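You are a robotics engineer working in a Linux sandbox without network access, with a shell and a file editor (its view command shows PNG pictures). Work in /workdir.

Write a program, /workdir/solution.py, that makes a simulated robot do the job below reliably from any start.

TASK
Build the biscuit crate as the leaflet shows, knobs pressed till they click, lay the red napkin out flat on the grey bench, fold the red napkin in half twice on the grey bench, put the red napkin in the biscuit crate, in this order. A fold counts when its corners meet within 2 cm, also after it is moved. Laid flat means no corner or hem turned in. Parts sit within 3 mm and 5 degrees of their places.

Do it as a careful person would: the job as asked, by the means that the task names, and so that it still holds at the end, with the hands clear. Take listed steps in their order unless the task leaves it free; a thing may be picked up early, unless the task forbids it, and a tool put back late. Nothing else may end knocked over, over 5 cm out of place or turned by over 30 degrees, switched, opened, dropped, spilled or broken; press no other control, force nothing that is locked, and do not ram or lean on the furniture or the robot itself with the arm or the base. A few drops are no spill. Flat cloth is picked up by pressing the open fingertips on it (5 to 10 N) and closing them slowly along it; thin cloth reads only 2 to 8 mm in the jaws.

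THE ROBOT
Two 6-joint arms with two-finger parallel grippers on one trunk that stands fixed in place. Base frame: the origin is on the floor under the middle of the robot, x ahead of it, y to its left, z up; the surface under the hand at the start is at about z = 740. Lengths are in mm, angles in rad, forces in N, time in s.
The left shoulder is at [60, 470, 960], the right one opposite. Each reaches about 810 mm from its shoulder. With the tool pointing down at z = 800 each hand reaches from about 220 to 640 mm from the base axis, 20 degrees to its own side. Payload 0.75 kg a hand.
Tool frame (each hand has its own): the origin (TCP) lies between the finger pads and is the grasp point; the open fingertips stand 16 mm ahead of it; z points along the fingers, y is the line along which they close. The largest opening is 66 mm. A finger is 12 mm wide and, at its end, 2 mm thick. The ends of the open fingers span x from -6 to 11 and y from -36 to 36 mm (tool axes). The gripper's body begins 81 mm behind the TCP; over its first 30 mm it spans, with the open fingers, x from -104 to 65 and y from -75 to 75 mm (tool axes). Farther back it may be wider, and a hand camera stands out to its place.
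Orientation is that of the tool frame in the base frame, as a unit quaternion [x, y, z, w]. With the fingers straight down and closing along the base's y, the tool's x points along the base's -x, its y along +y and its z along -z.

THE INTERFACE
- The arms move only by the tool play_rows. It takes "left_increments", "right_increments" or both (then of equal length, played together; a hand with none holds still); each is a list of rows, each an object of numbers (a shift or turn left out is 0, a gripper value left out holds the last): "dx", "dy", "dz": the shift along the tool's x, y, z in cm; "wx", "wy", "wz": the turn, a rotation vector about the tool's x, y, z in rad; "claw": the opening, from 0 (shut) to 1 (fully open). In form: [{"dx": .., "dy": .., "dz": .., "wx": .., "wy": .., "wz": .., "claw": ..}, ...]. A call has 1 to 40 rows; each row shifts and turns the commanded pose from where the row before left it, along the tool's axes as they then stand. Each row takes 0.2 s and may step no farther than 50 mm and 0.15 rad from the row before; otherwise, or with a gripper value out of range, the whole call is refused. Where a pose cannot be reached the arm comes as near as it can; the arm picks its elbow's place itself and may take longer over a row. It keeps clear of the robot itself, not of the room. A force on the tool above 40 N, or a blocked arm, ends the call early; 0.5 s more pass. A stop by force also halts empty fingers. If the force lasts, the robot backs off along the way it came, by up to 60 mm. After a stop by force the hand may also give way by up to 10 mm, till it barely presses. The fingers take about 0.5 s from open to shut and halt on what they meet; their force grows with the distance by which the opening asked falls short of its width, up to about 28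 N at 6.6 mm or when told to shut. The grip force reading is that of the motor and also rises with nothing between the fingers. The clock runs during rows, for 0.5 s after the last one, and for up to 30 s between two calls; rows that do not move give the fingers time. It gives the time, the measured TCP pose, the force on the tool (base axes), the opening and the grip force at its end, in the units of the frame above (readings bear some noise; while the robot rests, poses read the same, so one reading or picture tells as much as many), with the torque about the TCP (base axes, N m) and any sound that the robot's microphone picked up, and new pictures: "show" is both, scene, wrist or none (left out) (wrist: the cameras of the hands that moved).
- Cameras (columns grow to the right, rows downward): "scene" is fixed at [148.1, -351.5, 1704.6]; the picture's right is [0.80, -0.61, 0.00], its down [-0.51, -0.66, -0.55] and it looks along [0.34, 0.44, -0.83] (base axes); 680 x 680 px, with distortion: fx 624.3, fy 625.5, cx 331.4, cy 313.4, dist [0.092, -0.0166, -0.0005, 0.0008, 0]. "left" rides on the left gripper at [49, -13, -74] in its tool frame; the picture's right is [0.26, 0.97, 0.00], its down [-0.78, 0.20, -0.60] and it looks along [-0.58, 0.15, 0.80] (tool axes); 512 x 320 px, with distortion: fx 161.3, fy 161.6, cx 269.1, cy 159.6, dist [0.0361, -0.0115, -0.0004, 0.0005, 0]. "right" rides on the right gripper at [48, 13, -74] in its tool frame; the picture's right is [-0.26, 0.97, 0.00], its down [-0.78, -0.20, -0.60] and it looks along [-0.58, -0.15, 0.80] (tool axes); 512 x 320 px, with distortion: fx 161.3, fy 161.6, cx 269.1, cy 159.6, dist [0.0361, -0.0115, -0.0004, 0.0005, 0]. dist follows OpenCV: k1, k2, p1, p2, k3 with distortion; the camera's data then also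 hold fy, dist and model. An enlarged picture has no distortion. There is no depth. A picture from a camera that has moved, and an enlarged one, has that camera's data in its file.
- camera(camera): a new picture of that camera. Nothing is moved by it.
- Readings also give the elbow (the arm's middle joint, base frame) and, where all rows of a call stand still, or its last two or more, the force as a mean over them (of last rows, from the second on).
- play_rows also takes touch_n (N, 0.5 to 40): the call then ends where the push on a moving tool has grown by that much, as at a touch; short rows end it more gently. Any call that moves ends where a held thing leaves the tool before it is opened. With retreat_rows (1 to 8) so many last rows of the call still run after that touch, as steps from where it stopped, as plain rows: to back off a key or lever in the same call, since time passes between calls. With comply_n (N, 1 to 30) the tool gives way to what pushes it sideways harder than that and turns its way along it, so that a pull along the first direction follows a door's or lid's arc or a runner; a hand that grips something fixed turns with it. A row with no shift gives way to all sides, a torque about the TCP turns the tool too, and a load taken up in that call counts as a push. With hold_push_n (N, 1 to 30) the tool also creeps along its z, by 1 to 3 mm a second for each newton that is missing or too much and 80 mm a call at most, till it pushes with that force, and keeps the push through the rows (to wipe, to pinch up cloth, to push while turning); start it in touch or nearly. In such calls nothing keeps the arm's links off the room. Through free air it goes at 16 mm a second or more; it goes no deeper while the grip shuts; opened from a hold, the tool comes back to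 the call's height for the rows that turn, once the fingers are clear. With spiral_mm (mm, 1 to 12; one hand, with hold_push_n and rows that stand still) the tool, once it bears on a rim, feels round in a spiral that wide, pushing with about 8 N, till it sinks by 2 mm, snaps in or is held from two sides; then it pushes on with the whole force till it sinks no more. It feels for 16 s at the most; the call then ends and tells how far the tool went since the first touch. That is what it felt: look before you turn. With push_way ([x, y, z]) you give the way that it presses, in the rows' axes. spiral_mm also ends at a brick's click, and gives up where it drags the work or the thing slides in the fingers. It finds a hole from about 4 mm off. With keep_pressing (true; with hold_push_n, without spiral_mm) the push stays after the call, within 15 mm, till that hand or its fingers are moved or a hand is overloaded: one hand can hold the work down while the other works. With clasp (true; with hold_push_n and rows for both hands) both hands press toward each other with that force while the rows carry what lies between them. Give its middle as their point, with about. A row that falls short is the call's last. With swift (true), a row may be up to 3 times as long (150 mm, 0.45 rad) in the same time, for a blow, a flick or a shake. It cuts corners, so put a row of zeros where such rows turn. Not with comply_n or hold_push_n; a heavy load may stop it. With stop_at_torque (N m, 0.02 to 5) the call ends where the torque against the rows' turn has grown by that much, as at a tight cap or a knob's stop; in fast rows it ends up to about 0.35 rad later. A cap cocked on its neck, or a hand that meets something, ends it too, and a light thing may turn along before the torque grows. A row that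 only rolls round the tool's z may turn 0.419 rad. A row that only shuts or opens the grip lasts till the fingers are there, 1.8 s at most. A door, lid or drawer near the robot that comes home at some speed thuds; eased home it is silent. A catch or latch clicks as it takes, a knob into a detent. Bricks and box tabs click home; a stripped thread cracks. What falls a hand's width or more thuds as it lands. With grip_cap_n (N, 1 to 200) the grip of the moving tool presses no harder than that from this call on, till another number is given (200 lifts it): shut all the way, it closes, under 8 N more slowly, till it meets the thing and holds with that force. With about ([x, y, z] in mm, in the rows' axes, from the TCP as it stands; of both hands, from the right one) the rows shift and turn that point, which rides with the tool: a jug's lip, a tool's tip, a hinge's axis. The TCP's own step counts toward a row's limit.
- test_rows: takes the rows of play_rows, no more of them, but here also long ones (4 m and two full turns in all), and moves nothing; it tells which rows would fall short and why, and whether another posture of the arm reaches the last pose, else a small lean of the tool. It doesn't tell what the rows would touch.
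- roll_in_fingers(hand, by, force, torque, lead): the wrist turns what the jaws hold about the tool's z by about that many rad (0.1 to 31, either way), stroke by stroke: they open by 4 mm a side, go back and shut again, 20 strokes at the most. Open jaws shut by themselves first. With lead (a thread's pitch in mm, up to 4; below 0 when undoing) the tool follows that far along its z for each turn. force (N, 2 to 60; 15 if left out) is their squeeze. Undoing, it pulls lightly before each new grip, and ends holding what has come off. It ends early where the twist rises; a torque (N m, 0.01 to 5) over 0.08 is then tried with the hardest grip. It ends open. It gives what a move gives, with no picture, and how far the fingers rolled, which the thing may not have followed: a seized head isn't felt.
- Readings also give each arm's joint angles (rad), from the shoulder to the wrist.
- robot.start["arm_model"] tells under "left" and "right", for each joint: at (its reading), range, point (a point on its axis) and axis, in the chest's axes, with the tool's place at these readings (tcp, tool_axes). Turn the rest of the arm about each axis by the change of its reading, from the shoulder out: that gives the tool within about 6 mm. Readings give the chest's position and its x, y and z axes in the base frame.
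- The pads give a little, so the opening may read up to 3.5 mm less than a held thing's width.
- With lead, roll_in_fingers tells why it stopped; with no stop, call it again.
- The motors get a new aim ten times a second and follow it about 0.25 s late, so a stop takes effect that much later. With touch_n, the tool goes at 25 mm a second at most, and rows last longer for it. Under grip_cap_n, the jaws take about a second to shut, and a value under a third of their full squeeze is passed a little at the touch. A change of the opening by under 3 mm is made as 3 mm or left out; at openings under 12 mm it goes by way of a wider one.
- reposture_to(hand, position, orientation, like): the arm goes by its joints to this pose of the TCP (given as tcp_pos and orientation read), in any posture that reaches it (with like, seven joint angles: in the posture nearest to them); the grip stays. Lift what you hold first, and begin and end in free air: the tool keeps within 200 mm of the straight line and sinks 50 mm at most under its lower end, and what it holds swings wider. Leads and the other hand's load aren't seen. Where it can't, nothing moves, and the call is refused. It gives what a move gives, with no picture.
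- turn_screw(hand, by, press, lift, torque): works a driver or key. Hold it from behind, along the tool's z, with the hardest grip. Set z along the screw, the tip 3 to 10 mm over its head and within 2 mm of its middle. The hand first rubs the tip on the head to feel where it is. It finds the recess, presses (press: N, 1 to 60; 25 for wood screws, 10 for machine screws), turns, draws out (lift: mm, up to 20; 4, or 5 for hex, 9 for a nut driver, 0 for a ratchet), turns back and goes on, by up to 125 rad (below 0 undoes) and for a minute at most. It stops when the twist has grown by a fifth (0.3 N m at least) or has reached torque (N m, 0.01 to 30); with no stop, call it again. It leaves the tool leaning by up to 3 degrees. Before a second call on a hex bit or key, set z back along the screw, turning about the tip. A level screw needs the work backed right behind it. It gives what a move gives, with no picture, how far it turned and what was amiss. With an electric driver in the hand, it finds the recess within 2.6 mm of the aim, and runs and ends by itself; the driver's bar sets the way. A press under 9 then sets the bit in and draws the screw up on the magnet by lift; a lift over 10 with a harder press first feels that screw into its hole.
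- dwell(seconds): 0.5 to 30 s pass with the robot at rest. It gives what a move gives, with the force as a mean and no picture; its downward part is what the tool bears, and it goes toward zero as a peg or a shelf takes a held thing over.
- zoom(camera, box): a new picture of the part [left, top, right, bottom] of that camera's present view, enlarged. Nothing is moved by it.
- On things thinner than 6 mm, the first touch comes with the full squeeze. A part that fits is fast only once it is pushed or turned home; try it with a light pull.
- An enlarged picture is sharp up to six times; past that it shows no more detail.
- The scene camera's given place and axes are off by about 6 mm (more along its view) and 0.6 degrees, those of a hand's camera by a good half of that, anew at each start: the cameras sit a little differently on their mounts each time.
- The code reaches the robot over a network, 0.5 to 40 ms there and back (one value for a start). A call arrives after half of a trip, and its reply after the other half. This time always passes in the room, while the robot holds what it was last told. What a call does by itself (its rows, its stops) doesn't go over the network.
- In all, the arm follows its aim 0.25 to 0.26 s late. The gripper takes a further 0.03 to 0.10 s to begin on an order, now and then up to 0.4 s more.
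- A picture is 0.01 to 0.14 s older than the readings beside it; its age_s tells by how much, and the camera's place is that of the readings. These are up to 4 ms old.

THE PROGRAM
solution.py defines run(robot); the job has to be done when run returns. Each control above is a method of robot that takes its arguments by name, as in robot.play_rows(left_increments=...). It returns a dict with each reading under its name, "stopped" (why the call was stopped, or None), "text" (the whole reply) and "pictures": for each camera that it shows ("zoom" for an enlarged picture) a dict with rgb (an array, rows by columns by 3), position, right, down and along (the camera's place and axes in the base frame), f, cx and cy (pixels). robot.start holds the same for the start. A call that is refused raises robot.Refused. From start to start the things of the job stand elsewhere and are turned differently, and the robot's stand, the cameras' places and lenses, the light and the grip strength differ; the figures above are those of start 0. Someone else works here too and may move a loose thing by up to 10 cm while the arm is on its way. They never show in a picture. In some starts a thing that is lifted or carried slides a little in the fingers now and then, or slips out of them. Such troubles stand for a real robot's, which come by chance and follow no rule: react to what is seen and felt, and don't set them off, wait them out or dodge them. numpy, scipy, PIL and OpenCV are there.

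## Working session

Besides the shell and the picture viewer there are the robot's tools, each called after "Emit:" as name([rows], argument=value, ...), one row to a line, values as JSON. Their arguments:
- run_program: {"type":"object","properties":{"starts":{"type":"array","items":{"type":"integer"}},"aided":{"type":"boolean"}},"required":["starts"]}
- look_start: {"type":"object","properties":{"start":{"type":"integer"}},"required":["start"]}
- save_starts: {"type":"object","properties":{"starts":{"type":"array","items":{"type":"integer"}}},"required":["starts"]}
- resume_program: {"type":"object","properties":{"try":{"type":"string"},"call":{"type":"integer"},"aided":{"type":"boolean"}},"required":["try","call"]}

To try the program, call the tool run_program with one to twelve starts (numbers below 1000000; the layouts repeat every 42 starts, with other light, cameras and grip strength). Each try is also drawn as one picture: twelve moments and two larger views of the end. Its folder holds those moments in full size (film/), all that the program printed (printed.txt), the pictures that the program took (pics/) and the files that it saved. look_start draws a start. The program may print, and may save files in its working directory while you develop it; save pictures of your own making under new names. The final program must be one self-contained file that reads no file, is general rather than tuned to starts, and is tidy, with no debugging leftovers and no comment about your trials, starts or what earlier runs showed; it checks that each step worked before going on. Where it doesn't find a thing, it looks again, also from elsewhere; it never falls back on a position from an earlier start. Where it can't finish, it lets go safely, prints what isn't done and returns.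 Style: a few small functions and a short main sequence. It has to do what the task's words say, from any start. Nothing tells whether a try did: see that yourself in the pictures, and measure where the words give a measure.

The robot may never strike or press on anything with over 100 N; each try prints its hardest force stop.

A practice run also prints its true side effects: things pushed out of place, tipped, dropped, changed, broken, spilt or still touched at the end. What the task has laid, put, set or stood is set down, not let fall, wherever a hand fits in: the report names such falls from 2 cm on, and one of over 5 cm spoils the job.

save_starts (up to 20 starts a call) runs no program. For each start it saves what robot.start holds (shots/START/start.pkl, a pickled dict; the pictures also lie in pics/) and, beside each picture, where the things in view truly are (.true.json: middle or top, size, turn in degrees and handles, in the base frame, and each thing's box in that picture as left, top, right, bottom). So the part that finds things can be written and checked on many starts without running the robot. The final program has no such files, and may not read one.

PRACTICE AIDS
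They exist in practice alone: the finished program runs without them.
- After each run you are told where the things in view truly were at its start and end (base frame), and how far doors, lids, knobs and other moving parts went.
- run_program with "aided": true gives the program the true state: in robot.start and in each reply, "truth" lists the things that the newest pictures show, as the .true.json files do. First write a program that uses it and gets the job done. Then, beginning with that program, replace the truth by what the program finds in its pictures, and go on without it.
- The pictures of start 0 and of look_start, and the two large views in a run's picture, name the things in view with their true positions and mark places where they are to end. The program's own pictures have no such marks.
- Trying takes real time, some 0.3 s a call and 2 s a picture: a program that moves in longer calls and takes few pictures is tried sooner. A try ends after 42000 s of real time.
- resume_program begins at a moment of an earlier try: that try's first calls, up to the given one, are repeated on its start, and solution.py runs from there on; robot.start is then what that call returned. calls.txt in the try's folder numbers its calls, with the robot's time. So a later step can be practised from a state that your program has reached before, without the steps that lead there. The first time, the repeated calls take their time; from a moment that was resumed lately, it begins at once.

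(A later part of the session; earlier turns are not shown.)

```bash
cd /workdir; cat lib_v4/l_cloth.py | head -120; cat exp/cl.py
```

```text
# ---------------------------------------------------------------- seeing the napkin

SIDE = 320.0                             # of the napkin
DOT = 1.5                                # mm to a pixel of the map
MAP = np.stack(np.meshgrid(np.arange(180, 800, DOT), np.arange(-620, 420, DOT), [BENCH + 1]), -1)[:, :, 0]


def disc(radius):
    return cv2.getStructuringElement(cv2.MORPH_ELLIPSE, (2 * int(radius / DOT) + 1,) * 2)


def from_above(cell, picture, eye):
    """What a picture shows of the bench, as maps: where the napkin is, where it is red, and where the view is free."""
    at = (picture.project(MAP, eye) - 0.5).astype(np.float32)
    flat = lambda image: cv2.remap(np.float32(image), at, None, cv2.INTER_LINEAR)
    hidden = (paint(cell.things, lambda p: picture.project(p, eye), eye, tuple(picture.size)) >= 0) | (picture.likeness("robot") > 0.5)
    free = flat(~ndimage.binary_dilation(ndimage.binary_opening(hidden, iterations=2), iterations=3)) > 0.99
    red = flat(picture.likeness("red")) * free
    cloth = (flat(picture.likeness("pink")) > 0.5) & free & (cv2.dilate(np.uint8(red > 0.5), disc(14)) > 0)
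    return cv2.morphologyEx(np.uint8(cloth), cv2.MORPH_CLOSE, disc(9)), red, free


class Look:
    """The napkin as seen from above. sign is 1 on it, -1 off it and 0 where no camera sees the bench."""

    def __init__(self, cell, views):
        cloth, red, free = (np.sum(maps, axis=0, dtype=np.float32) for maps in zip(*[from_above(cell, p, eye.T) for p, eye in views]))
        self.red, self.sign = red / np.maximum(free, 1), np.clip((2 * cloth - free) / np.maximum(free, 1), -1, 1)
        labels, count = ndimage.label((self.sign >= 0) & (cloth > 0))
        self.mask = labels == 1 + np.argmax(np.bincount(labels.ravel(), minlength=2)[1:])
        self.points = MAP[self.mask]
        self.area = len(self.points) * DOT ** 2
        self.views = views

    def corners(self, near=None, reach=30, radius=40):
        """The right-angled corners of the outline, the best first: how well each fits (up to 1), and its pose, x pointing into the napkin."""
        points = self.points if near is None else np.array([near])
        low, high = (np.clip((f(points, axis=0)[:2] + s * (reach + radius) - MAP[0, 0, :2]) / DOT, 0, None).astype(int) for f, s in ((np.min, -1), (np.max, 1)))
        window, r = np.s_[low[1]:high[1], low[0]:high[0]], int(radius / DOT)
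        ys, xs = np.mgrid[-r:r + 1, -r:r + 1] * DOT
        scores = []
        for angle in range(0, 360, 5):
            depth = np.minimum(*(xs * d[0] + ys * d[1] for d in (level(angle - 45), level(angle + 45))))
            inside, outside = ((np.hypot(xs, ys) < radius) & (s * depth > 0) & (s * depth < 12) for s in (1, -1))
            weights = np.float32(inside / inside.sum() - outside / outside.sum()) / 2
            scores.append(cv2.filter2D(self.sign[window], -1, weights, borderType=cv2.BORDER_CONSTANT))
        best, angles_ = np.max(scores, axis=0), 5 * np.argmax(scores, axis=0)
        peaks = (best > 0.6) & (best == ndimage.maximum_filter(best, int(40 / DOT)))
        found = [(float(s), frame(p, turn(Z, a))) for s, p, a in zip(best[peaks], MAP[window][peaks], angles_[peaks])]
        return sorted(found, key=lambda corner: -corner[0])


def eye_on(arm, target):
    """Turns a hand's camera on a place on the bench, from the hand's own side."""
    bearing = heading(arm.shoulder - target)
    poses = [aimed(arm, target, distance, bearing + turned, elevation, 0, 20)
             for distance, elevation in ((560, 56), (520, 52), (490, 52), (520, 45), (430, 62), (400, 72), (380, 85)) for turned in (0, 15, -15)]
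    arm.swing(next((T for T in poses if arm.posture(T) is not None and strain(arm.posture(T)) < 2), poses[0]))
    arm.grip(OPENING, 1)


def look_at(cell, arms, target, half=230):
    look = Look(cell, cell.views([target + block([-half, half], [-half, half], [0])], arms, scene=False))
    draw_look(look)
    return look


# ---------------------------------------------------------------- handling the napkin

def tips_at(point, R):
    """The tool pose with these axes that has the fingertips' lowest edge at a point."""
    return frame(point, R) @ frame([np.clip(25 * R[2, 0], -5.25, 5.25) - 3.75, 0, -TIP - 1])


def pinch_ways(cell, arm, spot, opening):
    """The ways to set the open fingertips on a spot, closing along its y: cost and tool pose."""
    hand, room_over = hand_points(opening), relief(cell.things)
    hand = hand[hand[:, 2] < -5]
    for flip, lean in itertools.product((0, 180), range(-40, 41, 5)):
        pose = tips_at(spot[:3, 3], spot[:3, :3] @ turn(Y, lean) @ pointing_down(flip))
        if room_over(apply(pose, hand)) > 8:
            yield (lean / 20) ** 2 + column(arm, pose, BENCH + 110)[0], pose


def hover(cell, arm, spot, opening):
    cost, pose = min(pinch_ways(cell, arm, spot, opening), key=lambda way: way[0], default=(np.inf, None))
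    log('hover', arm.side, cost, spot[:3, 3], None if pose is None else (pose[:3, 2], pose[:3, 0]))
    if not np.isfinite(cost):
        raise Failed(f"the napkin is out of the {arm.side} arm's reach")
    swing_over(arm, pose, BENCH + 110)
    return pose


def pinch(arm, pose, opening, force=6, rows=10):
    """Presses the open fingertips on the cloth and closes them slowly along it."""
    arm.move(shifted(pose, 14 * Z), width=opening, step=12, rest=1)
    arm.settle()
    arm.move(shifted(pose, -5 * Z), step=3, rest=2)
    rep(arm, ' touch')
    arm.move(shifted(arm.goal, (arm.pose[2, 3] - arm.goal[2, 3]) * Z), lead=False)
    arm.lean_on(-force * Z)
    rep(arm, ' press')
    arm.play([arm.goal] * (rows + 2), np.r_[np.linspace(opening, 0, rows), 0, 0], lead=False)
    rep(arm, ' shut')
    arm.lean_on(0 * Z)
    arm.move(shifted(arm.goal, 15 * Z), step=5, rest=1)
    rep(arm, ' up')
    return arm.width > 0.5


def spin_of(T):
    """How far the tool is turned about the upright, its lean aside."""
    axis = np.cross(T[:3, 2], -Z)
    upright = rotation(unit(axis) * np.arccos(np.clip(-T[2, 2], -1, 1))) @ T[:3, :3]
    return heading(-upright[:, 0])


def easy_pose(arm, point, yaw):


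def true_corners(robot, look, tag='', least=0.7):
    t = nap(robot, tag)
    C = np.array(t['own_corners']) if t else np.zeros((0, 3))
    out = []
    for s, T in look.corners():
        d = np.linalg.norm(C - T[:3, 3], axis=1) if len(C) else [0]
        if s > least: log('    corner %.2f' % s, T[:2, 3], heading(T[:, 0]), 'true', int(np.argmin(d)), min(d))
        if min(d) < 25 and s > least: out.append((s, T, int(np.argmin(d))))
    return out


def snap(arm, at, tag, half=55):
    pic = arm.camera.shoot(arm.camera.box_round(np.asarray(at) + block([-half, half], [-half, half], [0, 25]), arm.eye(arm.joints), 0))
    cv2.imwrite('p%04d_%s.jpg' % (CLOCK[1], tag), pic.rgb[..., ::-1])


def tuck_pose(cell, arm, outer, inward, opening, tilt, leans=range(-40, 41, 5), flips=(0, 180)):
    """outer: where the outer fingertip goes; inward: heading along which it closes."""
    hand, room_over = hand_points(opening), relief(cell.things)
    hand = hand[hand[:, 2] < -5]
    ways = []
    for flip, lean in itertools.product(flips, leans):
        R = turn(Z, inward - 90) @ turn(X, tilt) @ turn(Y, lean) @ pointing_down(flip)
        pose = tips_at(np.r_[outer[:2], BENCH + 1 + opening / 2 * np.radians(abs(tilt))] + (opening / 2 + 1) * level(inward), R)
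        if room_over(apply(pose, hand)) > 8:
            ways.append(((lean / 20) ** 2 + column(arm, pose, BENCH + 110)[0], pose))
    cost, pose = min(ways, key=lambda w: w[0])
    log('tuck', arm.side, cost, outer, inward, pose[:3, 2], pose[:3, 0])
    return pose


def tuck(poses, inwards, opening, force=6, travel=0.5, rows=6, eye=None, tag=''):
    arms = list(poses)
    play({a: line(a.goal, shifted(poses[a], 14 * Z), step=200)[-1:] if 0 else [nudged(a.goal, gap(a.goal, shifted(poses[a], 14 * Z)) * k) for k in np.r_[np.linspace(0.12, 1, 8), 1]] for a in arms}, opening)
    for a in arms: a.settle()
    play({a: [shifted(poses[a], h * Z) for h in (11, 8, 5, 2, -1, -4, -5, -5, -5)] for a in arms})
    for a in arms:
        rep(a, ' touch')
        a.move(shifted(a.goal, (a.pose[2, 3] - a.goal[2, 3]) * Z), lead=False)
        a.lean_on(-force * Z)
        rep(a, ' press')
    if eye: snap(eye, tip_of(arms[0]), tag + 'press')
    starts = {a: a.goal for a in arms}
    ks = np.r_[np.linspace(1 / rows, 1, rows), 1, 1]
    ok = play({a: [shifted(starts[a], k * travel * opening * level(inwards[a])) for k in ks] for a in arms}, opening * (1 - ks), lead=False)
    if not ok:
        for a in arms: a.lean_on(-force * Z)
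        play({a: [a.goal] * 3 for a in arms}, 0, lead=False)
    for a in arms: rep(a, ' shut')
    if eye: snap(eye, tip_of(arms[0]), tag + 'shut')
    for a in arms: a.lean_on(0 * Z)
    play({a: [shifted(a.goal, h * Z) for h in (4, 8, 14, 20, 20)] for a in arms}, 0)
    for a in arms: rep(a, ' up')
    if eye: snap(eye, tip_of(arms[0]), tag + 'up')
    return all(a.width > 0.5 for a in arms)


def take(cell, arm, outer, inward, opening=36, tilt=1.5, force=6, travel=0.5, eye=None, tag='', **k):
    pose = tuck_pose(cell, arm, outer, inward, opening, tilt, **k)
    swing_over(arm, pose, BENCH + 110)
    return tuck({arm: pose}, {arm: inward}, opening, force, travel, eye=eye, tag=tag)


def held_at(arm, point, inward, lean=None, toward=None):
    yaw = inward - 90 * arm.inner
    if lean is None:
        return easy_pose(arm, np.array(point, float), yaw)
    return frame(point, pointing_down(yaw, lean, inward if toward is None else toward)) @ frame([-3.75, 0, -TIP])


def glide(routes, step=16.0, rest=1, **options):
    paths = {arm: [arm.goal] for arm in routes}
    for poses in zip(*routes.values()):
        ends = {arm: (paths[arm][-1] @ frame([3.75, 0, TIP]), T @ frame([3.75, 0, TIP])) for arm, T in zip(routes, poses)}
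        steps = {arm: gap(*pair) for arm, pair in ends.items()}
        count = 1 + int(max(max(np.linalg.norm(d[:3]) / step, np.linalg.norm(d[3:]) / 0.09) for d in steps.values()))
        for arm, d in steps.items():
            paths[arm] += [nudged(ends[arm][0], d * (i + 1) / count) @ frame([-3.75, 0, -TIP]) for i in range(count)]
    return play({arm: path[1:] + path[-1:] * rest for arm, path in paths.items()}, **options)


def outline(look):
    c = max(cv2.findContours(np.uint8(look.mask), cv2.RETR_EXTERNAL, cv2.CHAIN_APPROX_NONE)[0], key=len)[:, 0]
    return ndimage.gaussian_filter1d(MAP[c[:, 1], c[:, 0]], 2, axis=0, mode='wrap')


def hem_point(look, tip, along=100):
    pts = outline(look)
    pts = np.roll(pts, -np.argmin(np.linalg.norm(pts - tip, axis=1)), axis=0)
    found = []
    for side, run in ((1, pts), (-1, pts[::-1])):
        far = np.linalg.norm(run - run[0], axis=1)
        a, b, c = (np.argmax(far > d) for d in (15, along, along + 50))
        d = unit(run[c] - run[a])
        bend = np.abs(np.cross(run[a:c] - run[a], d)[:, 2]).max()
        normal = np.cross(Z, unit(run[b + 12] - run[b - 12]))
        normal *= np.sign(normal @ (look.points[np.linalg.norm(look.points - run[b], axis=1) < 30].mean(0) - run[b]))
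        found.append((bend, run[b], heading(normal)))
        log('  hem', found[-1])
    return min(found, key=lambda f: f[0])[1:]


def untuck(inwards, opening=36, force=4, travel=0.5, rows=6, eye=None, tag=''):
    arms = list(inwards)
    for a in arms: a.settle()
    starts = {a: shifted(a.goal, (BENCH + 1 - tip_of(a)[2]) * Z) for a in arms}
    play({a: [shifted(starts[a], h * Z) for h in (11, 8, 5, 2, -1, -4, -5, -5, -5)] for a in arms}, 0)
    for a in arms:
        a.move(shifted(a.goal, (a.pose[2, 3] - a.goal[2, 3]) * Z), lead=False)
        a.lean_on(-force * Z)
        rep(a, ' down')
    if eye: snap(eye, tip_of(arms[0]), tag + 'down')
    starts = {a: a.goal for a in arms}
    ks = np.r_[np.linspace(1 / rows, 1, rows), 1, 1]
    play({a: [shifted(starts[a], -k * travel * opening * level(inwards[a])) for k in ks] for a in arms}, opening * ks, lead=False)
    for a in arms: rep(a, ' open')
    for a in arms: a.lean_on(0 * Z)
    play({a: [shifted(a.goal, h * Z) for h in (4, 10, 20, 35, 50, 70, 90)] for a in arms})


def note_inner(arm, inward):
    arm.inner = np.sign(arm.goal[:3, 1] @ level(inward))


def box_corners(look):
    """far left, far right, near right, near left; x pointing in"""
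    pts = cv2.boxPoints(cv2.minAreaRect(np.float32(look.points[:, :2])))
    pts = np.c_[pts, np.full(4, BENCH + 1)]
    mid = pts.mean(0)
    pts = pts[[np.argmax((pts - mid) @ level(a)) for a in (45, -45, -135, 135)]]
    return [frame(p, turn(Z, heading(unit(pts[i - 1] - p) + unit(pts[(i + 1) % 4] - p)))) for i, p in enumerate(pts)]


def refine(look, C, reach=25):
    near = [(s, T) for s, T in look.corners(C[:3, 3], reach) if np.linalg.norm(T[:3, 3] - C[:3, 3]) < reach and abs(wrap(heading(T[:, 0]) - heading(C[:, 0]))) < 30]
    log('  refine', C[:2, 3], heading(C[:, 0]), [(round(s, 2), T[:2, 3], heading(T[:, 0])) for s, T in near[:1]])
    return near[0][1] if near else C


def take_two(cell, corners, opening=36, edge=14, force=8, **k):
    poses, inwards = {}, {}
    for arm, C in corners.items():
        swing_over(arm, tuck_pose(cell, arm, apply(C, [edge, 0, 0]), heading(C[:, 0]), opening, 0), BENCH + 110); arm.grip(66, 2)
    for arm, C in corners.items():
        C = refine(look_at(cell, [arm], C[:3, 3], 90), C)
        inwards[arm] = heading(C[:, 0])
        flip = 0 if arm.goal[:3, 1] @ C[:3, 0] > 0 else 180
        poses[arm] = tuck_pose(cell, arm, apply(C, [edge, 0, 0]), inwards[arm], opening, 0, flips=[flip])
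    ok = tuck(poses, inwards, opening, force, 0, **k)
    for arm in corners: note_inner(arm, inwards[arm])
    return ok


def quad(look):
    """Corners by lines fitted to the four sides: far left, far right, near right, near left."""
    pts = outline(look)
    seen = ndimage.minimum_filter(np.abs(look.sign) > 0, 7) | (ndimage.maximum_filter(look.sign < 0, 7))
    ij = np.round((pts[:, :2] - MAP[0, 0, :2]) / DOT).astype(int)
    pts = pts[ndimage.maximum_filter(look.sign < 0, 7)[ij[:, 1], ij[:, 0]]][:, :2]
    C = np.array([c[:2, 3] for c in box_corners(look)])
    for reach in (30, 15, 8):
        lines = []
        for a, b in zip(C, np.roll(C, -1, 0)):
            d = unit(b - a); n = np.array([-d[1], d[0]])
            s, t = (pts - a) @ d, (pts - a) @ n
            use = (np.abs(t) < reach) & (s > 10) & (s < np.linalg.norm(b - a) - 10)
            vx, vy, x, y = cv2.fitLine(np.float32(pts[use]), cv2.DIST_L1, 0, 0.01, 0.01).ravel()
            lines.append(np.cross([x, y, 1], [x + vx, y + vy, 1]))
        C = np.array([np.cross(lines[i - 1], lines[i]) for i in range(4)]); C = C[:, :2] / C[:, 2:]
    log('  quad', C.ravel(), np.linalg.norm(C - np.roll(C, -1, 0), axis=1))
    return np.c_[C, np.full(4, BENCH + 1)]


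def gaps(robot, tag):
    C = np.array(nap(robot, tag)['own_corners'])
    log('      gaps', [round(float(np.linalg.norm(C[i] - C[j]))) for i, j in ((0, 1), (0, 2), (0, 3), (1, 2), (1, 3), (2, 3))])


def between(A, B, count):
    return [nudged(A, gap(A, B) * (i + 1) / count) for i in range(count)]


def bear(arms, force):
    """Has the tools, which rest on the bench, press on it with this force."""
    aims = {}
    for arm in arms:
        start = arm.aim
        goal = shifted(arm.goal, (arm.pose[2, 3] - arm.goal[2, 3]) * Z)
        arm.aims([goal], False); arm.goal = goal
        aims[arm] = [start] + between(start, arm.leaning(-force * Z), 5)
    send({arm: [arm.goal] for arm in arms}, {arm: a + a[-1:] for arm, a in aims.items()})


def touch_down(poses, width, force):
    play({a: between(a.goal, shifted(T, 12 * Z), 6) + [shifted(T, 12 * Z)] for a, T in poses.items()}, width)
    for a in poses: a.settle()
    play({a: [shifted(T, h * Z) for h in (9, 6, 3, 0, -3, -5, -5)] for a, T in poses.items()})
    bear(poses, force)


def lift_off(arms, heights=(4, 9, 15, 22, 22), width=None):
    for a in arms: a.trim = np.zeros(6)
    return play({a: [shifted(a.goal, h * Z) for h in heights] for a in arms}, width)


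def pinch2(poses, opening, force=6, rows=1, **options):
    touch_down(poses, opening, force)
    for a in poses: rep(a, ' press')
    for _ in range(3):
        if play({a: [a.goal] * (rows + 1) for a in poses}, np.r_[opening * (1 - np.linspace(1 / rows, 1, rows)), 0], lead=False, **options): break
        bear(poses, force); rows = 1
    w = [a.width for a in poses]
    lift_off(poses, width=0)
    log('PINCH', opening, force, options, w, [a.width for a in poses])
    return all(a.width > 0.5 for a in poses)


def spread(inwards, opening, force=3, travel=0.5):
    poses = {a: shifted(a.goal, (BENCH + 1 - tip_of(a)[2]) * Z) for a in inwards}
    touch_down(poses, 0, force)
    ks = np.r_[np.linspace(0.2, 1, 5), 1]
    play({a: [shifted(a.goal, -k * travel * opening * level(i)) for k in ks] for a, i in inwards.items()}, opening * ks, lead=False)
    lift_off(inwards, (4, 10, 20, 35, 50))


def pinch3(poses, inwards, opening, force=3, travel=0.5, rows=10, eye=None, tag='', **options):
    touch_down(poses, opening, force)
    for a in poses: rep(a, ' press')
    if eye: [snap(a, tip_of(a), tag + 'press', 45) for a in poses]
    ks = np.r_[np.linspace(1 / rows, 1, rows), 1, 1]
    starts = {a: a.goal for a in poses}
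    for _ in range(4):
        if play({a: [shifted(starts[a], k * travel * opening * level(inwards[a])) for k in ks] for a in poses}, opening * (1 - ks), lead=False, **options): break
        bear(poses, force); ks = ks[opening * (1 - ks) <= max(max(a.width for a in poses) - 3, 0)]
    w = [a.width for a in poses]
    lift_off(poses, (4, 9, 15, 22, 32, 45, 45), width=0)
    log('PINCH', tag, opening, force, options, w, [a.width for a in poses])
    if eye: [snap(a, tip_of(a) - 20 * Z, tag + 'up', 55) for a in poses]
    return all(a.width > 0.5 for a in poses)
```

```bash
cd /workdir; cat exp/cl2.py exp/n14.py exp/n13.py exp/n12.py exp/n11.py exp/prelude.py
```

```text
def apart(A, B):
    """How far two hands at these poses keep from each other."""
    boxes = np.array(HAND_BOXES, float)
    def least(A, B):
        p = apply(inv(B) @ A, SHUT_HAND)[:, None]
        return np.linalg.norm(np.maximum(np.maximum(boxes[..., 0] - p, p - boxes[..., 1]), 0), axis=2).min()
    return min(least(A, B), least(B, A))


SHUT_HAND = hand_points(10)


def pad_pose(spot, along, lean=0.0, flip=0):
    """Open fingertips on a spot, closing along a heading."""
    return tips_at(np.r_[spot[:2], BENCH + 1], turn(Z, along - 90) @ turn(Y, lean) @ pointing_down(flip))


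def comfy(arm, point, R):
    """A tool pose with the fingertips at a point and axes near R, leaning toward the shoulder as far as the arm needs."""
    axis = np.cross(level(heading(point - arm.shoulder)), Z)
    def cost(lean):
        q = arm.posture(pose(lean), arm.q)
        return np.inf if q is None else strain(q) + (lean / 55) ** 2
    pose = lambda lean: frame(point, turn(axis, lean) @ R) @ frame([-3.75, 0, -TIP])
    return pose(min(range(0, 81, 4), key=cost))


def tip_frame(arm):
    return arm.goal @ frame([3.75, 0, TIP])


def carry_bar(cell, stops, bar, tips, step=12, **options):
    """Moves both hands as if joined by a bar. tips: their fingertips in the bar's frame."""
    routes = {a: [comfy(a, (B @ T)[:3, 3], (B @ T)[:3, :3]) for B in stops] for a, T in tips.items()}
    if len(tips) == 2: log('  apart', [round(apart(*p)) for p in zip(*routes.values())], 'leans', [[round(np.degrees(np.arccos(-T[2, 2]))) for T in r] for r in routes.values()])
    return glide(routes, step=step, **options)


def brush(end, toward, length=160):
    """Poses of the bar that lay what hangs from it down, ending at a place."""
    k = length / 160
    return [frame(np.r_[end[:2], BENCH] - back * k * level(toward) + up * Z, turn(Z, toward)) for back, up in ((175, length + 28), (170, length - 5), (130, 0.82 * length), (75, 0.53 * length), (25, 35), (0, 8))]


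def side_view(arm, target, bearings, elevation=22, distance=210):
    for b in bearings:
        for e in (elevation, elevation + 10, elevation + 20):
            T = aimed(arm, np.array(target, float), distance, b, e)
            if arm.posture(T) is not None and apply(T, hand_points(66))[:, 2].min() > BENCH + 15:
                arm.swing(shifted(T, 60 * Z)) if arm.posture(shifted(T, 60 * Z)) is not None else arm.swing(T)
                arm.move(T, width=66); log('side view', b, e); return
    log('NO SIDE VIEW')


def drag(cell, arm, spot, by, force=1.0, yaw=0, opening=0, top=3):
    pose = comfy(arm, np.r_[spot[:2], BENCH + top], pointing_down(yaw))
    if np.linalg.norm(tip_of(arm)[:2] - spot[:2]) > 60: swing_over(arm, pose, BENCH + 90)
    touch_down({arm: pose}, opening, force)
    start = arm.pose; rep(arm, ' press')
    arm.play(line(arm.goal, shifted(arm.goal, np.r_[by[:2], 0]), step=3) + [shifted(arm.goal, np.r_[by[:2], 0])])
    rep(arm, ' dragged'); log('   moved', gap(start, arm.pose)[:3], 'of', by)
    arm.goal = shifted(arm.goal, gap(arm.goal, arm.pose)[:3] * [1, 1, 0])
    lift_off([arm], (2, 5, 10, 20, 35))


def scoop_pose(hem, inward, depth, opening, lean=0, flip=0):
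    return pad_pose(np.array(hem, float) + (depth - opening / 2 - 1) * level(inward), inward, lean, flip)


def scoop(poses, inwards, opening, force=3, rows=4, tag='', eye=True, lift=30, **options):
    touch_down(poses, opening, force)
    ks = np.r_[np.linspace(1 / rows, 1, rows)]
    starts = {a: a.goal for a in poses}
    ws = np.where(opening * (1 - ks) < 14, 0, opening * (1 - ks))
    if not play({a: [shifted(starts[a], k * opening / 2 * level(inwards[a])) for k in np.r_[ks, 1, 1]] for a in poses}, np.r_[ws, 0, 0], lead=False, **options):
        play({a: [a.goal] * 2 for a in poses}, 0, lead=False)
    w = [a.width for a in poses]
    lift_off(poses, [h for h in (4, 9, 15, 22, 30, 40) if h <= lift] + [lift], width=0)
    log('SCOOP', tag, opening, force, w, [a.width for a in poses], [tip_of(a).round() for a in poses])
    if eye: [snap(a, tip_of(a) - 15 * Z, tag + a.side[0], 38) for a in poses]


def put_back(inwards, opening=30):
    play({a: [shifted(a.goal, k * ((BENCH + 5 - tip_of(a)[2]) * Z)) for k in (0.25, 0.5, 0.75, 1, 1)] for a in inwards})
    play({a: [shifted(a.goal, -k * opening / 2 * level(i)) for k in (0.5, 1, 1)] for a, i in inwards.items()}, [opening / 2, opening, opening])
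    play({a: [shifted(a.goal, -k * 25 * level(i)) for k in (0.25, 0.5, 0.75, 1)] for a, i in inwards.items()})
    lift_off(inwards, (10, 25, 45))


def run(robot):
    robot = Spy(robot)
    cell = restore(robot, '/workdir/runs/026_start3/flat.pkl'); L, R = cell.arms
    A = np.array
    C = A(nap(robot, 'flat')['own_corners'], float); C[2] = [292, -158, 741]; C[1] = [603, -136, 741]
    ins = {L: -86, R: 94}
    for n, (k, d, rows) in enumerate(((0.8, 16, 4), (0.55, 22, 4), (0.3, 28, 4), (0.05, 22, 4))):
        hems = {L: C[3] + k * (C[0] - C[3]), R: C[2] + k * (C[1] - C[2])}
        poses = {a: min((scoop_pose(hems[a], ins[a], d, d + 14, lean, f) for f in (0, 180) for lean in range(-30, 31, 5)), key=lambda T: column(a, T, 830)[0] + 10 * (1 + T[2, 2]) + (T[0, 0] < 0) * 0.5) for a in (L, R)}
        for a in (L, R):
            if n == 0: swing_over(a, poses[a], BENCH + 80)
            else: a.move(shifted(poses[a], 50 * Z))
        scoop(poses, ins, d + 14, 3, rows, 'd%d_%d' % (d, n), grip_cap_n=40)
        nap(robot, 'up')
        put_back(ins)
    for a in (L, R): a.rise(850); eye_on(a, A([430, 0, BENCH]))
    look_at(cell, [L, R], A([430, 0, BENCH]))


def run(robot):
    robot = Spy(robot)
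    cell = restore(robot, '/workdir/runs/029_start3/fold1.pkl'); L, R = cell.arms
    A = np.array
    side_view(L, [440, -70, BENCH + 15], (75, 85, 95), 22, 230)
    for tag, y, opening, force, cap in (('a', -20, 52, 2.5, 40), ('b', -105, 62, 6, 40), ('c', -60, 40, 2.5, 40)):
        pose = pad_pose(A([436, y]), 90, 0, 180)
        log(pose[:3, 0])
        swing_over(R, pose, BENCH + 90)
        touch_down({R: pose}, opening, force); rep(R, 'press')
        for k in range(3):
            R.grip(0, 2, lead=False, grip_cap_n=cap); log('w', R.width, R.force)
        snap(L, tip_of(R), tag + 'shut', 50)
        lift_off([R], (4, 9, 15, 22, 32, 45, 45), width=0); log('w up', R.width)
        snap(L, tip_of(R) - 25 * Z, tag + 'up', 70); gaps(robot, tag)
        touch_down({R: pose}, 0, 2); R.play([R.goal] * 6, np.r_[np.linspace(14, opening + 4, 5), opening + 4], lead=False); lift_off([R], (4, 10, 20, 35, 50, 80))
        snap(L, pose[:3, 3] - 15 * Z, tag + 'after', 70); gaps(robot, tag)


def run(robot):
    robot = Spy(robot)
    cell = restore(robot, '/workdir/runs/029_start3/fold1.pkl'); L, R = cell.arms
    A = np.array
    gaps(robot, 'start')
    drag(cell, R, A([432, -128]), A([5, -20]), 0); gaps(robot, 'R1'); R.rise(850); eye_on(R, A([380, 0, BENCH]))
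    drag(cell, L, A([420, 160]), A([15, -5]), 0); gaps(robot, 'L1'); L.rise(850); eye_on(L, A([380, 0, BENCH]))
    look_at(cell, [L, R], A([380, 0, BENCH]))
    drag(cell, L, A([320, 150]), A([-20, 0]), 0); gaps(robot, 'back')
    drag(cell, L, A([420, 150]), A([0, 20]), 3); gaps(robot, 'L2');  L.rise(850); eye_on(L, A([380, 0, BENCH]))
    look_at(cell, [L, R], A([380, 0, BENCH]))


def run(robot):
    robot = Spy(robot)
    cell = restore(robot, '/workdir/runs/026_start3/flat.pkl'); L, R = cell.arms
    target = np.array([430, 0, BENCH])
    eye_on(R, target); eye_on(L, target)
    Q = quad(look_at(cell, [L, R], target)); nap(robot, 'flat')
    mids = {L: (Q[0] + Q[3]) / 2, R: (Q[1] + Q[2]) / 2}
    along = heading(Q[0] + Q[1] - Q[2] - Q[3]); across = level(along + 90); c = Q.mean(0)
    mids = {L: c + ((mids[L] - c) @ across - 14) * across, R: c + ((mids[R] - c) @ across + 14) * across}
    poses = {a: pad_pose(mids[a], along, 0, f) for a, f in ((L, 180), (R, 0))}
    log(mids[L], mids[R], along, poses[L][:3, 0], poses[R][:3, 0])
    for a in (L, R): swing_over(a, poses[a], BENCH + 110)
    if not pinch2(poses, 52, 2.5, grip_cap_n=40): return
    bar = frame((mids[L] + mids[R]) / 2, turn(Z, along + 180))
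    tips = {a: inv(bar) @ frame(mids[a], poses[a][:3, :3]) for a in (L, R)}
    end = np.array([415, -45, 0]) + 80 * level(150)
    stops = brush(end, 150)
    carry_bar(cell, [shifted(bar, 90 * Z), shifted(bar, 188 * Z), stops[0]], bar, tips, rest=4); gaps(robot, 'hang')
    carry_bar(cell, stops[1:], bar, tips, step=10); gaps(robot, 'laid')
    play({a: [a.goal] * 4 for a in (L, R)}, 30)
    play({a: [shifted(a.goal, k * (35 * level(150) + 20 * Z)) for k in np.linspace(0.15, 1, 7)] for a in (L, R)})
    play({a: [shifted(a.goal, k * 100 * Z) for k in np.linspace(0.2, 1, 5)] for a in (L, R)})
    target = np.array([415, -45, BENCH])
    eye_on(R, target); eye_on(L, target)
    look_at(cell, [L, R], target)
    gaps(robot, 'fold1')
    checkpoint(cell, 'fold1')


def true_corners(robot, look, tag='', least=0.7):
    t = nap(robot, tag)
    C = np.array(t['own_corners']) if t else np.zeros((0, 3))
    out = []
    for s, T in look.corners():
        d = np.linalg.norm(C - T[:3, 3], axis=1) if len(C) else [0]
        if s > least: log('    corner %.2f' % s, T[:2, 3], heading(T[:, 0]), 'true', int(np.argmin(d)), min(d))
        if min(d) < 22 and s > least: out.append((s, T, int(np.argmin(d))))
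    return out


def take_corner(cell, arm, corner, opening=36, inset=26, spin=0, side=0, force=6):
    spot = corner @ frame([inset, side, 0], turn(Z, spin))
    pose = hover(cell, arm, spot, opening)
    return pinch(arm, pose, opening, force)


def push_base(cell, arm, to):
    T = cell.base.T
    p = apply(T, [0, 145, 0]); p[2] = BENCH + 3
    yaw = 90
    R = pointing_down(yaw, 32 if arm is cell.left else -32, -90)
    best = min((tips_at(p, R @ turn(Z, f)) for f in (0, 180)), key=lambda P: column(arm, P, 850)[0])
    swing_over(arm, best, 850)
    arm.move(best, width=66, step=10, rest=1)
    goal = shifted(best, np.r_[to, p[2]] - p)
    arm.move(goal, step=10, rest=1); arm.move(shifted(goal, 20 * Y)); arm.rise(870)


def prelude(robot):
    cell = Cell(robot); L, R = cell.arms
    park(R); park(L)
    parts = survey(cell)
    calibrate(cell, L, cell.base); park(L); calibrate(cell, R, cell.base)
    target = np.array([440, -230, BENCH])
    eye_on(R, target)
    look = look_at(cell, [R], target)
    A = true_corners(robot, look, 'start')[0][1]
    for opening, inset in ((36, 26), (50, 40), (60, 50)):
        if take_corner(cell, R, A, opening, inset): break
        R.rise(850)
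    carry({R: [tip_of(R) + 200 * Z, [560, -480, 1160], [620, -480, 1130], [620, -200, 765]]}); nap(robot, 'aside')
    let_go(R); carry({R: [[450, -380, 950]]}); nap(robot, 'aside')
    watch_from(cell, 150)
    hold = frame([-PITCH, -PITCH, 45], pointing_down(0))
    for _ in range(6):
        before = cell.base.T
        left = np.array([385, -385, BENCH]) - before[:3, 3]
        if np.linalg.norm(left) < 25: break
        step = left * min(1, 170 / np.linalg.norm(left))
        if before[0, 3] > 410: step = np.array([left[0], -40, 0])
        goal = frame(before[:3, 3] + step, turn(Z, -6))
        swing_over(R, before @ hold, 860)
        R.move(before @ hold, width=46, step=10, rest=1); R.grip(0, 4)
        R.play([T @ hold for T in line(R.goal @ inv(hold), goal, step=7)]); R.relax(); R.grip(46); R.rise(860)
        cell.place_crate(frame((R.pose @ inv(hold))[:3, 3] * [1, 1, 0] + BENCH * Z, turn(Z, 0)))
        if cell.base.T[1, 3] < -150: park(L); watch_from(cell, -170)
        find_crate(cell); log('base', cell.base.T[:2, 3], heading(cell.base.T[:, 0]))
    return cell
```

```bash
cd /workdir; cat lib/i_find.py lib/j_crate.py lib/f_parts.py exp/e9.py
```

```text
# ---------------------------------------------------------------- finding the parts

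KIT = ((GREEN, -90, 8), (CREAM, -55, 8), (RED, -20, 8), (GREEN, 15, 8), (RAIL, 53, 20), (RAIL, 96, 20))   # as they stand on their board


def survey(cell):
    """Finds the base and the board of parts, and with them the scene camera's true place."""
    picture = cell.scene.shoot()
    base = Guess(frame([450, 100, BENCH]), BASE)
    parts = [Guess(frame([475, 400 + y, BENCH + z]), shape) for shape, y, z in KIT]
    rack = Guess(parts[1].T @ frame(17.5 * Y), RACK)
    scores = search(picture, picture.eye, [base], 250, range(-45, 45, 3)), search(picture, picture.eye, parts + [rack], 220, range(-30, 31, 3))
    cell.things = [base, *parts, rack]
    views = cell.views([base.corners, np.vstack([p.corners for p in parts])], trust=25)
    for reaches in (NEAR, CLOSE):
        base.expect(base.T, (8, 8, 0), (0, 0, 3))
        for part in parts:
            part.expect(part.T, (8, 8, 0), (0.2, 0, 2))
        cell.fit(views, [base, *parts], reaches)
    rack.T = parts[1].T @ frame(17.5 * Y)
    cell.scene_eye = views[0][1].T
    draw('survey', views, cell.things[:-1], cell.things)
    log('survey', *scores, [round(t.share, 2) for t in cell.things], deg(gap(views[0][1].prior, views[0][1].T)))
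    cell.base, cell.rack = base, rack
    cell.left.wall = max(cell.left.wall, parts[-1].T[1, 3] + 100)
    return parts


# ---------------------------------------------------------------- sides and rails

CRATE_AT = frame([398, 72, BENCH], turn(Z, -3))      # where the left arm reaches all of the crate
CARRY = BENCH + 165                                  # with the tool this high, what it carries clears the crate


def strain(q):
    """How awkward a posture is: near a joint's end, with the elbow stretched, or with the wrist straight."""
    room = np.minimum(q - LIMITS[:, 0], LIMITS[:, 1] - q)
    return 10 * np.maximum(0.25 - room, 0).sum() + 3 * max(1.0 - q[2], 0) + 6 * max(0.5 - abs(q[4]), 0) + 0.5 * (q[4] < 0) + 0.1 * abs(q[5])


def column(arm, T, top):
    """The strain of going straight down to T from the height top, and the posture up there."""
    start = arm.posture(T)
    postures = None if start is None else arm.postures(line(T, shifted(T, (top - T[2, 3]) * Z), step=45), start)
    return (np.inf, None) if postures is None else (max(map(strain, [start] + postures)), postures[-1])


def swing_over(arm, T, top):
    cost, q = column(arm, T, top)
    if q is None:
        raise Failed(f"the {arm.side} arm cannot reach {T[:3, 3].round()}")
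    arm.swing(shifted(T, (top - T[2, 3]) * Z), q)


def grip_height(part):
    return 35.0 if part.shape is RAIL else part.shape.corners[:, 2].max() - 9


def wall_holds(part):
    """The ways to hold a side or a rail in its middle, leaning along it, each with a cost."""
    return [((lean / 18) ** 2, frame(grip_height(part) * Z, turn(Y, lean) @ pointing_down(flip)) @ frame(-3 * X))
            for flip in (0, 180) for lean in range(-40, 41, 5)]


def cheapest(arm, ways):
    """Of ways (cost, tool pose at the start, at the end, ...), the one that is easiest for the arm."""
    def effort(way):
        (a, first), (b, last) = (column(arm, T, max(CARRY, T[2, 3] + 50)) for T in way[1:3])
        return way[0] + a + b + (0.3 * np.abs(first - last).max() if np.isfinite(a + b) else 0)
    cost, best = min(((effort(way), way) for way in ways), key=lambda pair: pair[0])
    log('plan', cost, best[0])
    if not np.isfinite(cost):
        raise Failed(f"a part of the crate is out of the {arm.side} arm's reach")
    return best


def watch_from(cell, bearing):
    """Turns a hand's camera on the crate: the left one from the left, else the right one."""
    cell.watcher = cell.left if bearing > 0 else cell.right
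    poses = [aimed(cell.watcher, cell.base.T[:3, 3] + 40 * Z, distance, bearing, elevation) for distance, elevation in ((400, 36), (450, 55), (560, 40))]
    cell.watcher.swing(next((T for T in poses if cell.watcher.posture(T) is not None), poses[0]))


def find_crate(cell):
    """Checks that the crate is where it was, and looks for it if it is not."""
    base, arm = cell.base, cell.watcher
    for attempt in range(4):
        before = base.expect(base.T, (8, 8, 0), (0, 0, 3)).T
        cell.fit(cell.views([base.corners], cell.arms if attempt > 1 else [arm], scene=attempt > 0), [base], (12,) + NEAR)
        log('crate', attempt, base.share, deg(gap(before, base.T))[[0, 1, 5]])
        if base.share > 0.3:
            return cell.place_crate(base.T)
        cell.place_crate(before)
        picture, eye = (arm.camera.shoot(), arm.eye(arm.joints)) if attempt == 1 else (cell.scene.shoot(), cell.scene_eye)
        search(picture, eye, [base, *cell.built], 140, range(-45, 45, 3))
    raise Failed("the crate is not to be seen")


def crate_holds(cell):
    """Where the crate, as far as it is built, can be held to draw it along."""
    if not cell.built:
        return [(0, frame([-PITCH, y, 45], pointing_down(yaw))) for y in (-PITCH, PITCH) for yaw in (0, 90, -90)]
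    tops = {tuple(place[:2, 3]): (part, place) for part, place in cell.built.items() if part.shape is not KNOB}
    return [(cost, place @ hold) for part, place in tops.values() for cost, hold in wall_holds(part)]


def move_crate(cell, arm, goal):
    """Draws the crate over the bench, going past the goal by as much as it lags."""
    base = cell.base
    arrived = lambda: np.all(np.abs(gap(base.T, goal)[[0, 1, 5]]) < [9, 9, 0.1])
    for _ in range(4):
        log('move', deg(gap(base.T, goal))[[0, 1, 5]])
        if arrived():
            return
        hold = cheapest(arm, [(cost, base.T @ hold, goal @ hold, hold) for cost, hold in crate_holds(cell)])[3]
        swing_over(arm, base.T @ hold, CARRY + 15)
        arm.move(shifted(base.T @ hold, 60 * Z), width=46, rest=1)
        before = base.T
        find_crate(cell)
        if np.linalg.norm(gap(before, base.T)[:3]) < 8:
            arm.move(base.T @ hold, step=8, rest=1)
            arm.grip(0, 4)
            rep(arm, 'post')
            for _ in range(4 if arm.width > 3 else 0):
                start = arm.goal @ inv(hold)
                arm.play([T @ hold for T in line(start, nudged(start, gap(base.T, goal) * [1, 1, 0, 0, 0, 1]), step=5)])
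                cell.place_crate(frame((arm.pose @ inv(hold))[:3, 3] * [1, 1, 0] + BENCH * Z, goal[:3, :3]))
                find_crate(cell)
                log('  dragged', deg(gap(base.T, goal))[[0, 1, 5]], arm.force)
                if arrived():
                    break
            arm.relax()
            arm.grip(46)
        arm.rise(CARRY + 15)
        find_crate(cell)
    raise Failed("the crate does not come to where it is needed")


def take_part(cell, part, hold, opening):
    """Lifts a side or a rail off the board. Gives the tool's pose on it."""
    arm = cell.left
    swing_over(arm, part.T @ hold, CARRY)
    arm.move(shifted(part.T @ hold, 55 * Z), width=opening, rest=1)
    arm.settle()
    part.expect(part.T, (3, 3, 0), (0.2, 0, 1))
    views = cell.views([part.corners], [arm], scene=False)
    cell.fit(views, [part])
    draw('take', views, [part], cell.things)
    log('take', part.share, deg(gap(part.prior, part.T)))
    arm.move(shifted(part.T @ hold, 35 * Z), part.T @ hold, step=8, rest=1)
    arm.grip(0, 4)
    rep(arm, 'shut')
    hold = inv(part.T) @ arm.pose
    hold[1, 3] = 0
    arm.move(shifted(arm.goal, 25 * Z), step=6)
    arm.rise(CARRY + 25)
    rep(arm, 'lifted')
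    return hold


def watch_part(cell, part, hold):
    """Looks at the part in the left hand and at the crate. Gives the tool's pose on the part."""
    arm, base = cell.left, cell.base
    arm.read(cell.robot.dwell(seconds=0.5))
    if arm.width < 2.5:
        raise Failed("a part has slipped out of the fingers")
    part.expect(arm.pose @ inv(hold), (4, 1, 4), (0.7, 3, 0.7))
    base.expect(base.T, (3, 3, 0), (0, 0, 1))
    ends = [apply(part.T, block([x - 25, x + 25], [-20, 20], [-50, 40])) for x in (-105, 105)]
    views = cell.views(ends + [np.vstack([part.corners, base.corners])], [cell.right], scene=False)
    cell.fit(views, [part, base])
    cell.place_crate(base.T)
    draw('watch', views, [part, base], cell.things)
    log('  watch', part.share, base.share, 'part', deg(gap(part.prior, part.T)), 'base', deg(gap(base.prior, base.T))[[0, 1, 5]], 'err', gap(arm.goal, arm.pose)[:3], 'F', arm.force)
    return inv(part.T) @ arm.pose


def misfit(part, seat):
    """How far each end of a side or a rail is from its place, in the place's axes."""
    ends = np.array([-PITCH * X, PITCH * X])
    return apply(inv(seat) @ part.T, ends) - ends


def wiggle(arm, radius, twist):
    T = arm.goal
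    circles = [np.r_[radius * min(1, a / 540) * level(a), 0, 0, twist * np.sin(np.radians(0.6 * a))] for a in range(0, 1080, 45)]
    arm.play([nudged(T, step) for step in circles] + [T, T], lead=False)


def fit_part(cell, part, place, bearing):
    """Takes a side or a rail from the board and lowers it into its place (given in the base's frame)."""
    arm = cell.left
    opening, entry = (28, PEG_TOP - POST_TOP) if part.shape is RAIL else (20, POST_TOP - FLOOR)
    places = (place, place @ frame(R=turn(Z, 180)))
    hold, place = cheapest(arm, [(cost, part.T @ hold, cell.base.T @ p @ hold, hold, p) for cost, hold in wall_holds(part) for p in places])[3:]
    hold = take_part(cell, part, hold, opening)
    watch_from(cell, bearing)
    over = lambda up: shifted(cell.base.T @ place @ hold, up * Z)
    highest = lambda: misfit(part, cell.base.T @ place)[:, 2].max()
    swing_over(arm, over(0), max(CARRY, over(PEG_TOP - place[2, 3] + 35)[2, 3]))
    for attempt in range(5):
        for up, step in ((PEG_TOP - place[2, 3] + 14, 8), (entry + 6, 4)):
            arm.move(over(arm.goal[2, 3] - over(0)[2, 3] - 5), over(up), step=step, rest=1)
            arm.settle()
            hold = watch_part(cell, part, hold)
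            log('   misfit', up, misfit(part, cell.base.T @ place).ravel())
        arm.move(over(entry + 4), over(entry - 10), step=2, rest=2)
        hold = watch_part(cell, part, hold)
        log('   misfit in', misfit(part, cell.base.T @ place).ravel())
        if highest() > entry - 4.5:
            wiggle(arm, 2.5, 0.01)
            hold = watch_part(cell, part, hold)
            log('   misfit wiggled', misfit(part, cell.base.T @ place).ravel())
        if highest() <= entry - 4.5:
            arm.move(over(entry - 13), over(-4), step=4, rest=2)
            hold = watch_part(cell, part, hold)
            log('   misfit down', misfit(part, cell.base.T @ place).ravel())
            if highest() < 2.5:
                break
        arm.rise(over(PEG_TOP - place[2, 3] + 35)[2, 3], step=6)
    else:
        raise Failed("a side or a rail does not go into its place")
    arm.relax(1)
    arm.grip(opening + 4)
    arm.rise(CARRY)
    cell.built[part] = place
    cell.place_crate(cell.base.T)


def build_walls(cell, parts):
    green, cream, red, other_green, rail, other_rail = parts
    for part, x, y in ((cream, 1, 0), (red, -1, 0), (green, 0, 1), (other_green, 0, -1), (rail, 0, 1), (other_rail, 0, -1)):
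        log('== part', part.shape.colour, x, y)
        place = frame([x * PITCH, y * PITCH, POST_TOP if part.shape is RAIL else FLOOR], turn(Z, 90 * x))
        fit_part(cell, part, place, -70 if x < 0 else -110)


# ---------------------------------------------------------------- the parts of the crate

FLOOR, POST_TOP, PEG_TOP, PITCH = 8.0, 58.6, 77.6, 115.0     # heights over the bench; grooves and pegs lie at +-PITCH


def base_shape():
    plate = np.vstack([block([-125.5, 125.5], [-125.5, 125.5], [0, FLOOR]), block([-126, 126], [-126, 126], [0.5, 7.5])])
    ribs = [slab([(a, FLOOR), (b, FLOOR), (a, POST_TOP - 4), (b, POST_TOP - 4), (a + 1.5, POST_TOP), (b - 1.5, POST_TOP)],
                 [104, 110]) for a, b in ((104, 111.6), (118.4, 126))]
    post = [block([110, 126], [110, 126], [FLOOR, POST_TOP]), *ribs, *(rib[:, [1, 0, 2]] for rib in ribs),
            lathe([(3.9, POST_TOP), (3.9, PEG_TOP - 3), (2.8, PEG_TOP)], (PITCH, PITCH))]
    return Shape("wood", [plate] + [solid @ turn(Z, 90 * k).T for k in range(4) for solid in post])


def side_shape(colour):
    arch = slab([(90 * np.cos(a), 50 + 22 * np.sin(a)) for a in np.linspace(0, np.pi, 25)], [-3, 3])
    return Shape(colour, [block([-109, 109], [-3, 3], [0, 50])] + [arch] * (colour == "cream"))


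def rail_shape():
    leg = [(46.8, 8), (37.3, 8), (37.3, 32)] + [(35.5 + 11.3 * np.cos(a), 30.7 + 11.3 * np.sin(a)) for a in np.linspace(0, np.pi / 2, 5)]
    solids = [block([-126, 126], [-11, 11], [0, 8]), block([-37.5, 37.5], [-6, 6], [32, 42])]
    return Shape("brown", solids + [slab([(s * x, z) for x, z in leg], [-6, 6]) for s in (1, -1)],
                 holes=[(np.array([s * PITCH, 0, 8]), 4.35) for s in (1, -1)])


BASE, RAIL = base_shape(), rail_shape()
RED, CREAM, GREEN = map(side_shape, ("red", "cream", "green"))
KNOB = Shape("red", [lathe([(8.8, 0), (8.8, 10.7)]), lathe([(8.8, 10.7), (11, 15.4), (11, 20), (7.8, 26), (3, 28)])])
BULB = np.array([0, 0, 17.7])            # the middle of a knob's head
RACK = Shape("grey", [block([-121, 121], [-68, 68], [0, 11.5])])
BOARD = Shape("grey", [block([-185, 135], [-75, 150], [-8, 0]), block([-100, 100], [75, 150], [0, 12])]
              + [lathe([(3, 0), (3, 8)], (-165, 37.5 + y), 8) for y in (-80, -27, 27, 80)], spacing=50)


def run(robot):
    robot = Spy(robot)
    cell = Cell(robot); L, R = cell.arms
    park(R); park(L)
    parts = survey(cell)
    calibrate(cell, L, cell.base); park(L); calibrate(cell, R, cell.base)
    try:
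        watch_from(cell, -110)
        move_crate(cell, L, CRATE_AT)
        build_walls(cell, parts)
        checkpoint(cell, 'walls')
        fit_knobs(cell)
    except Failed as e:
        log('FAILED', e); print('FAILED', e); return
    park(L)
    checkpoint(cell, 'knobs')
```

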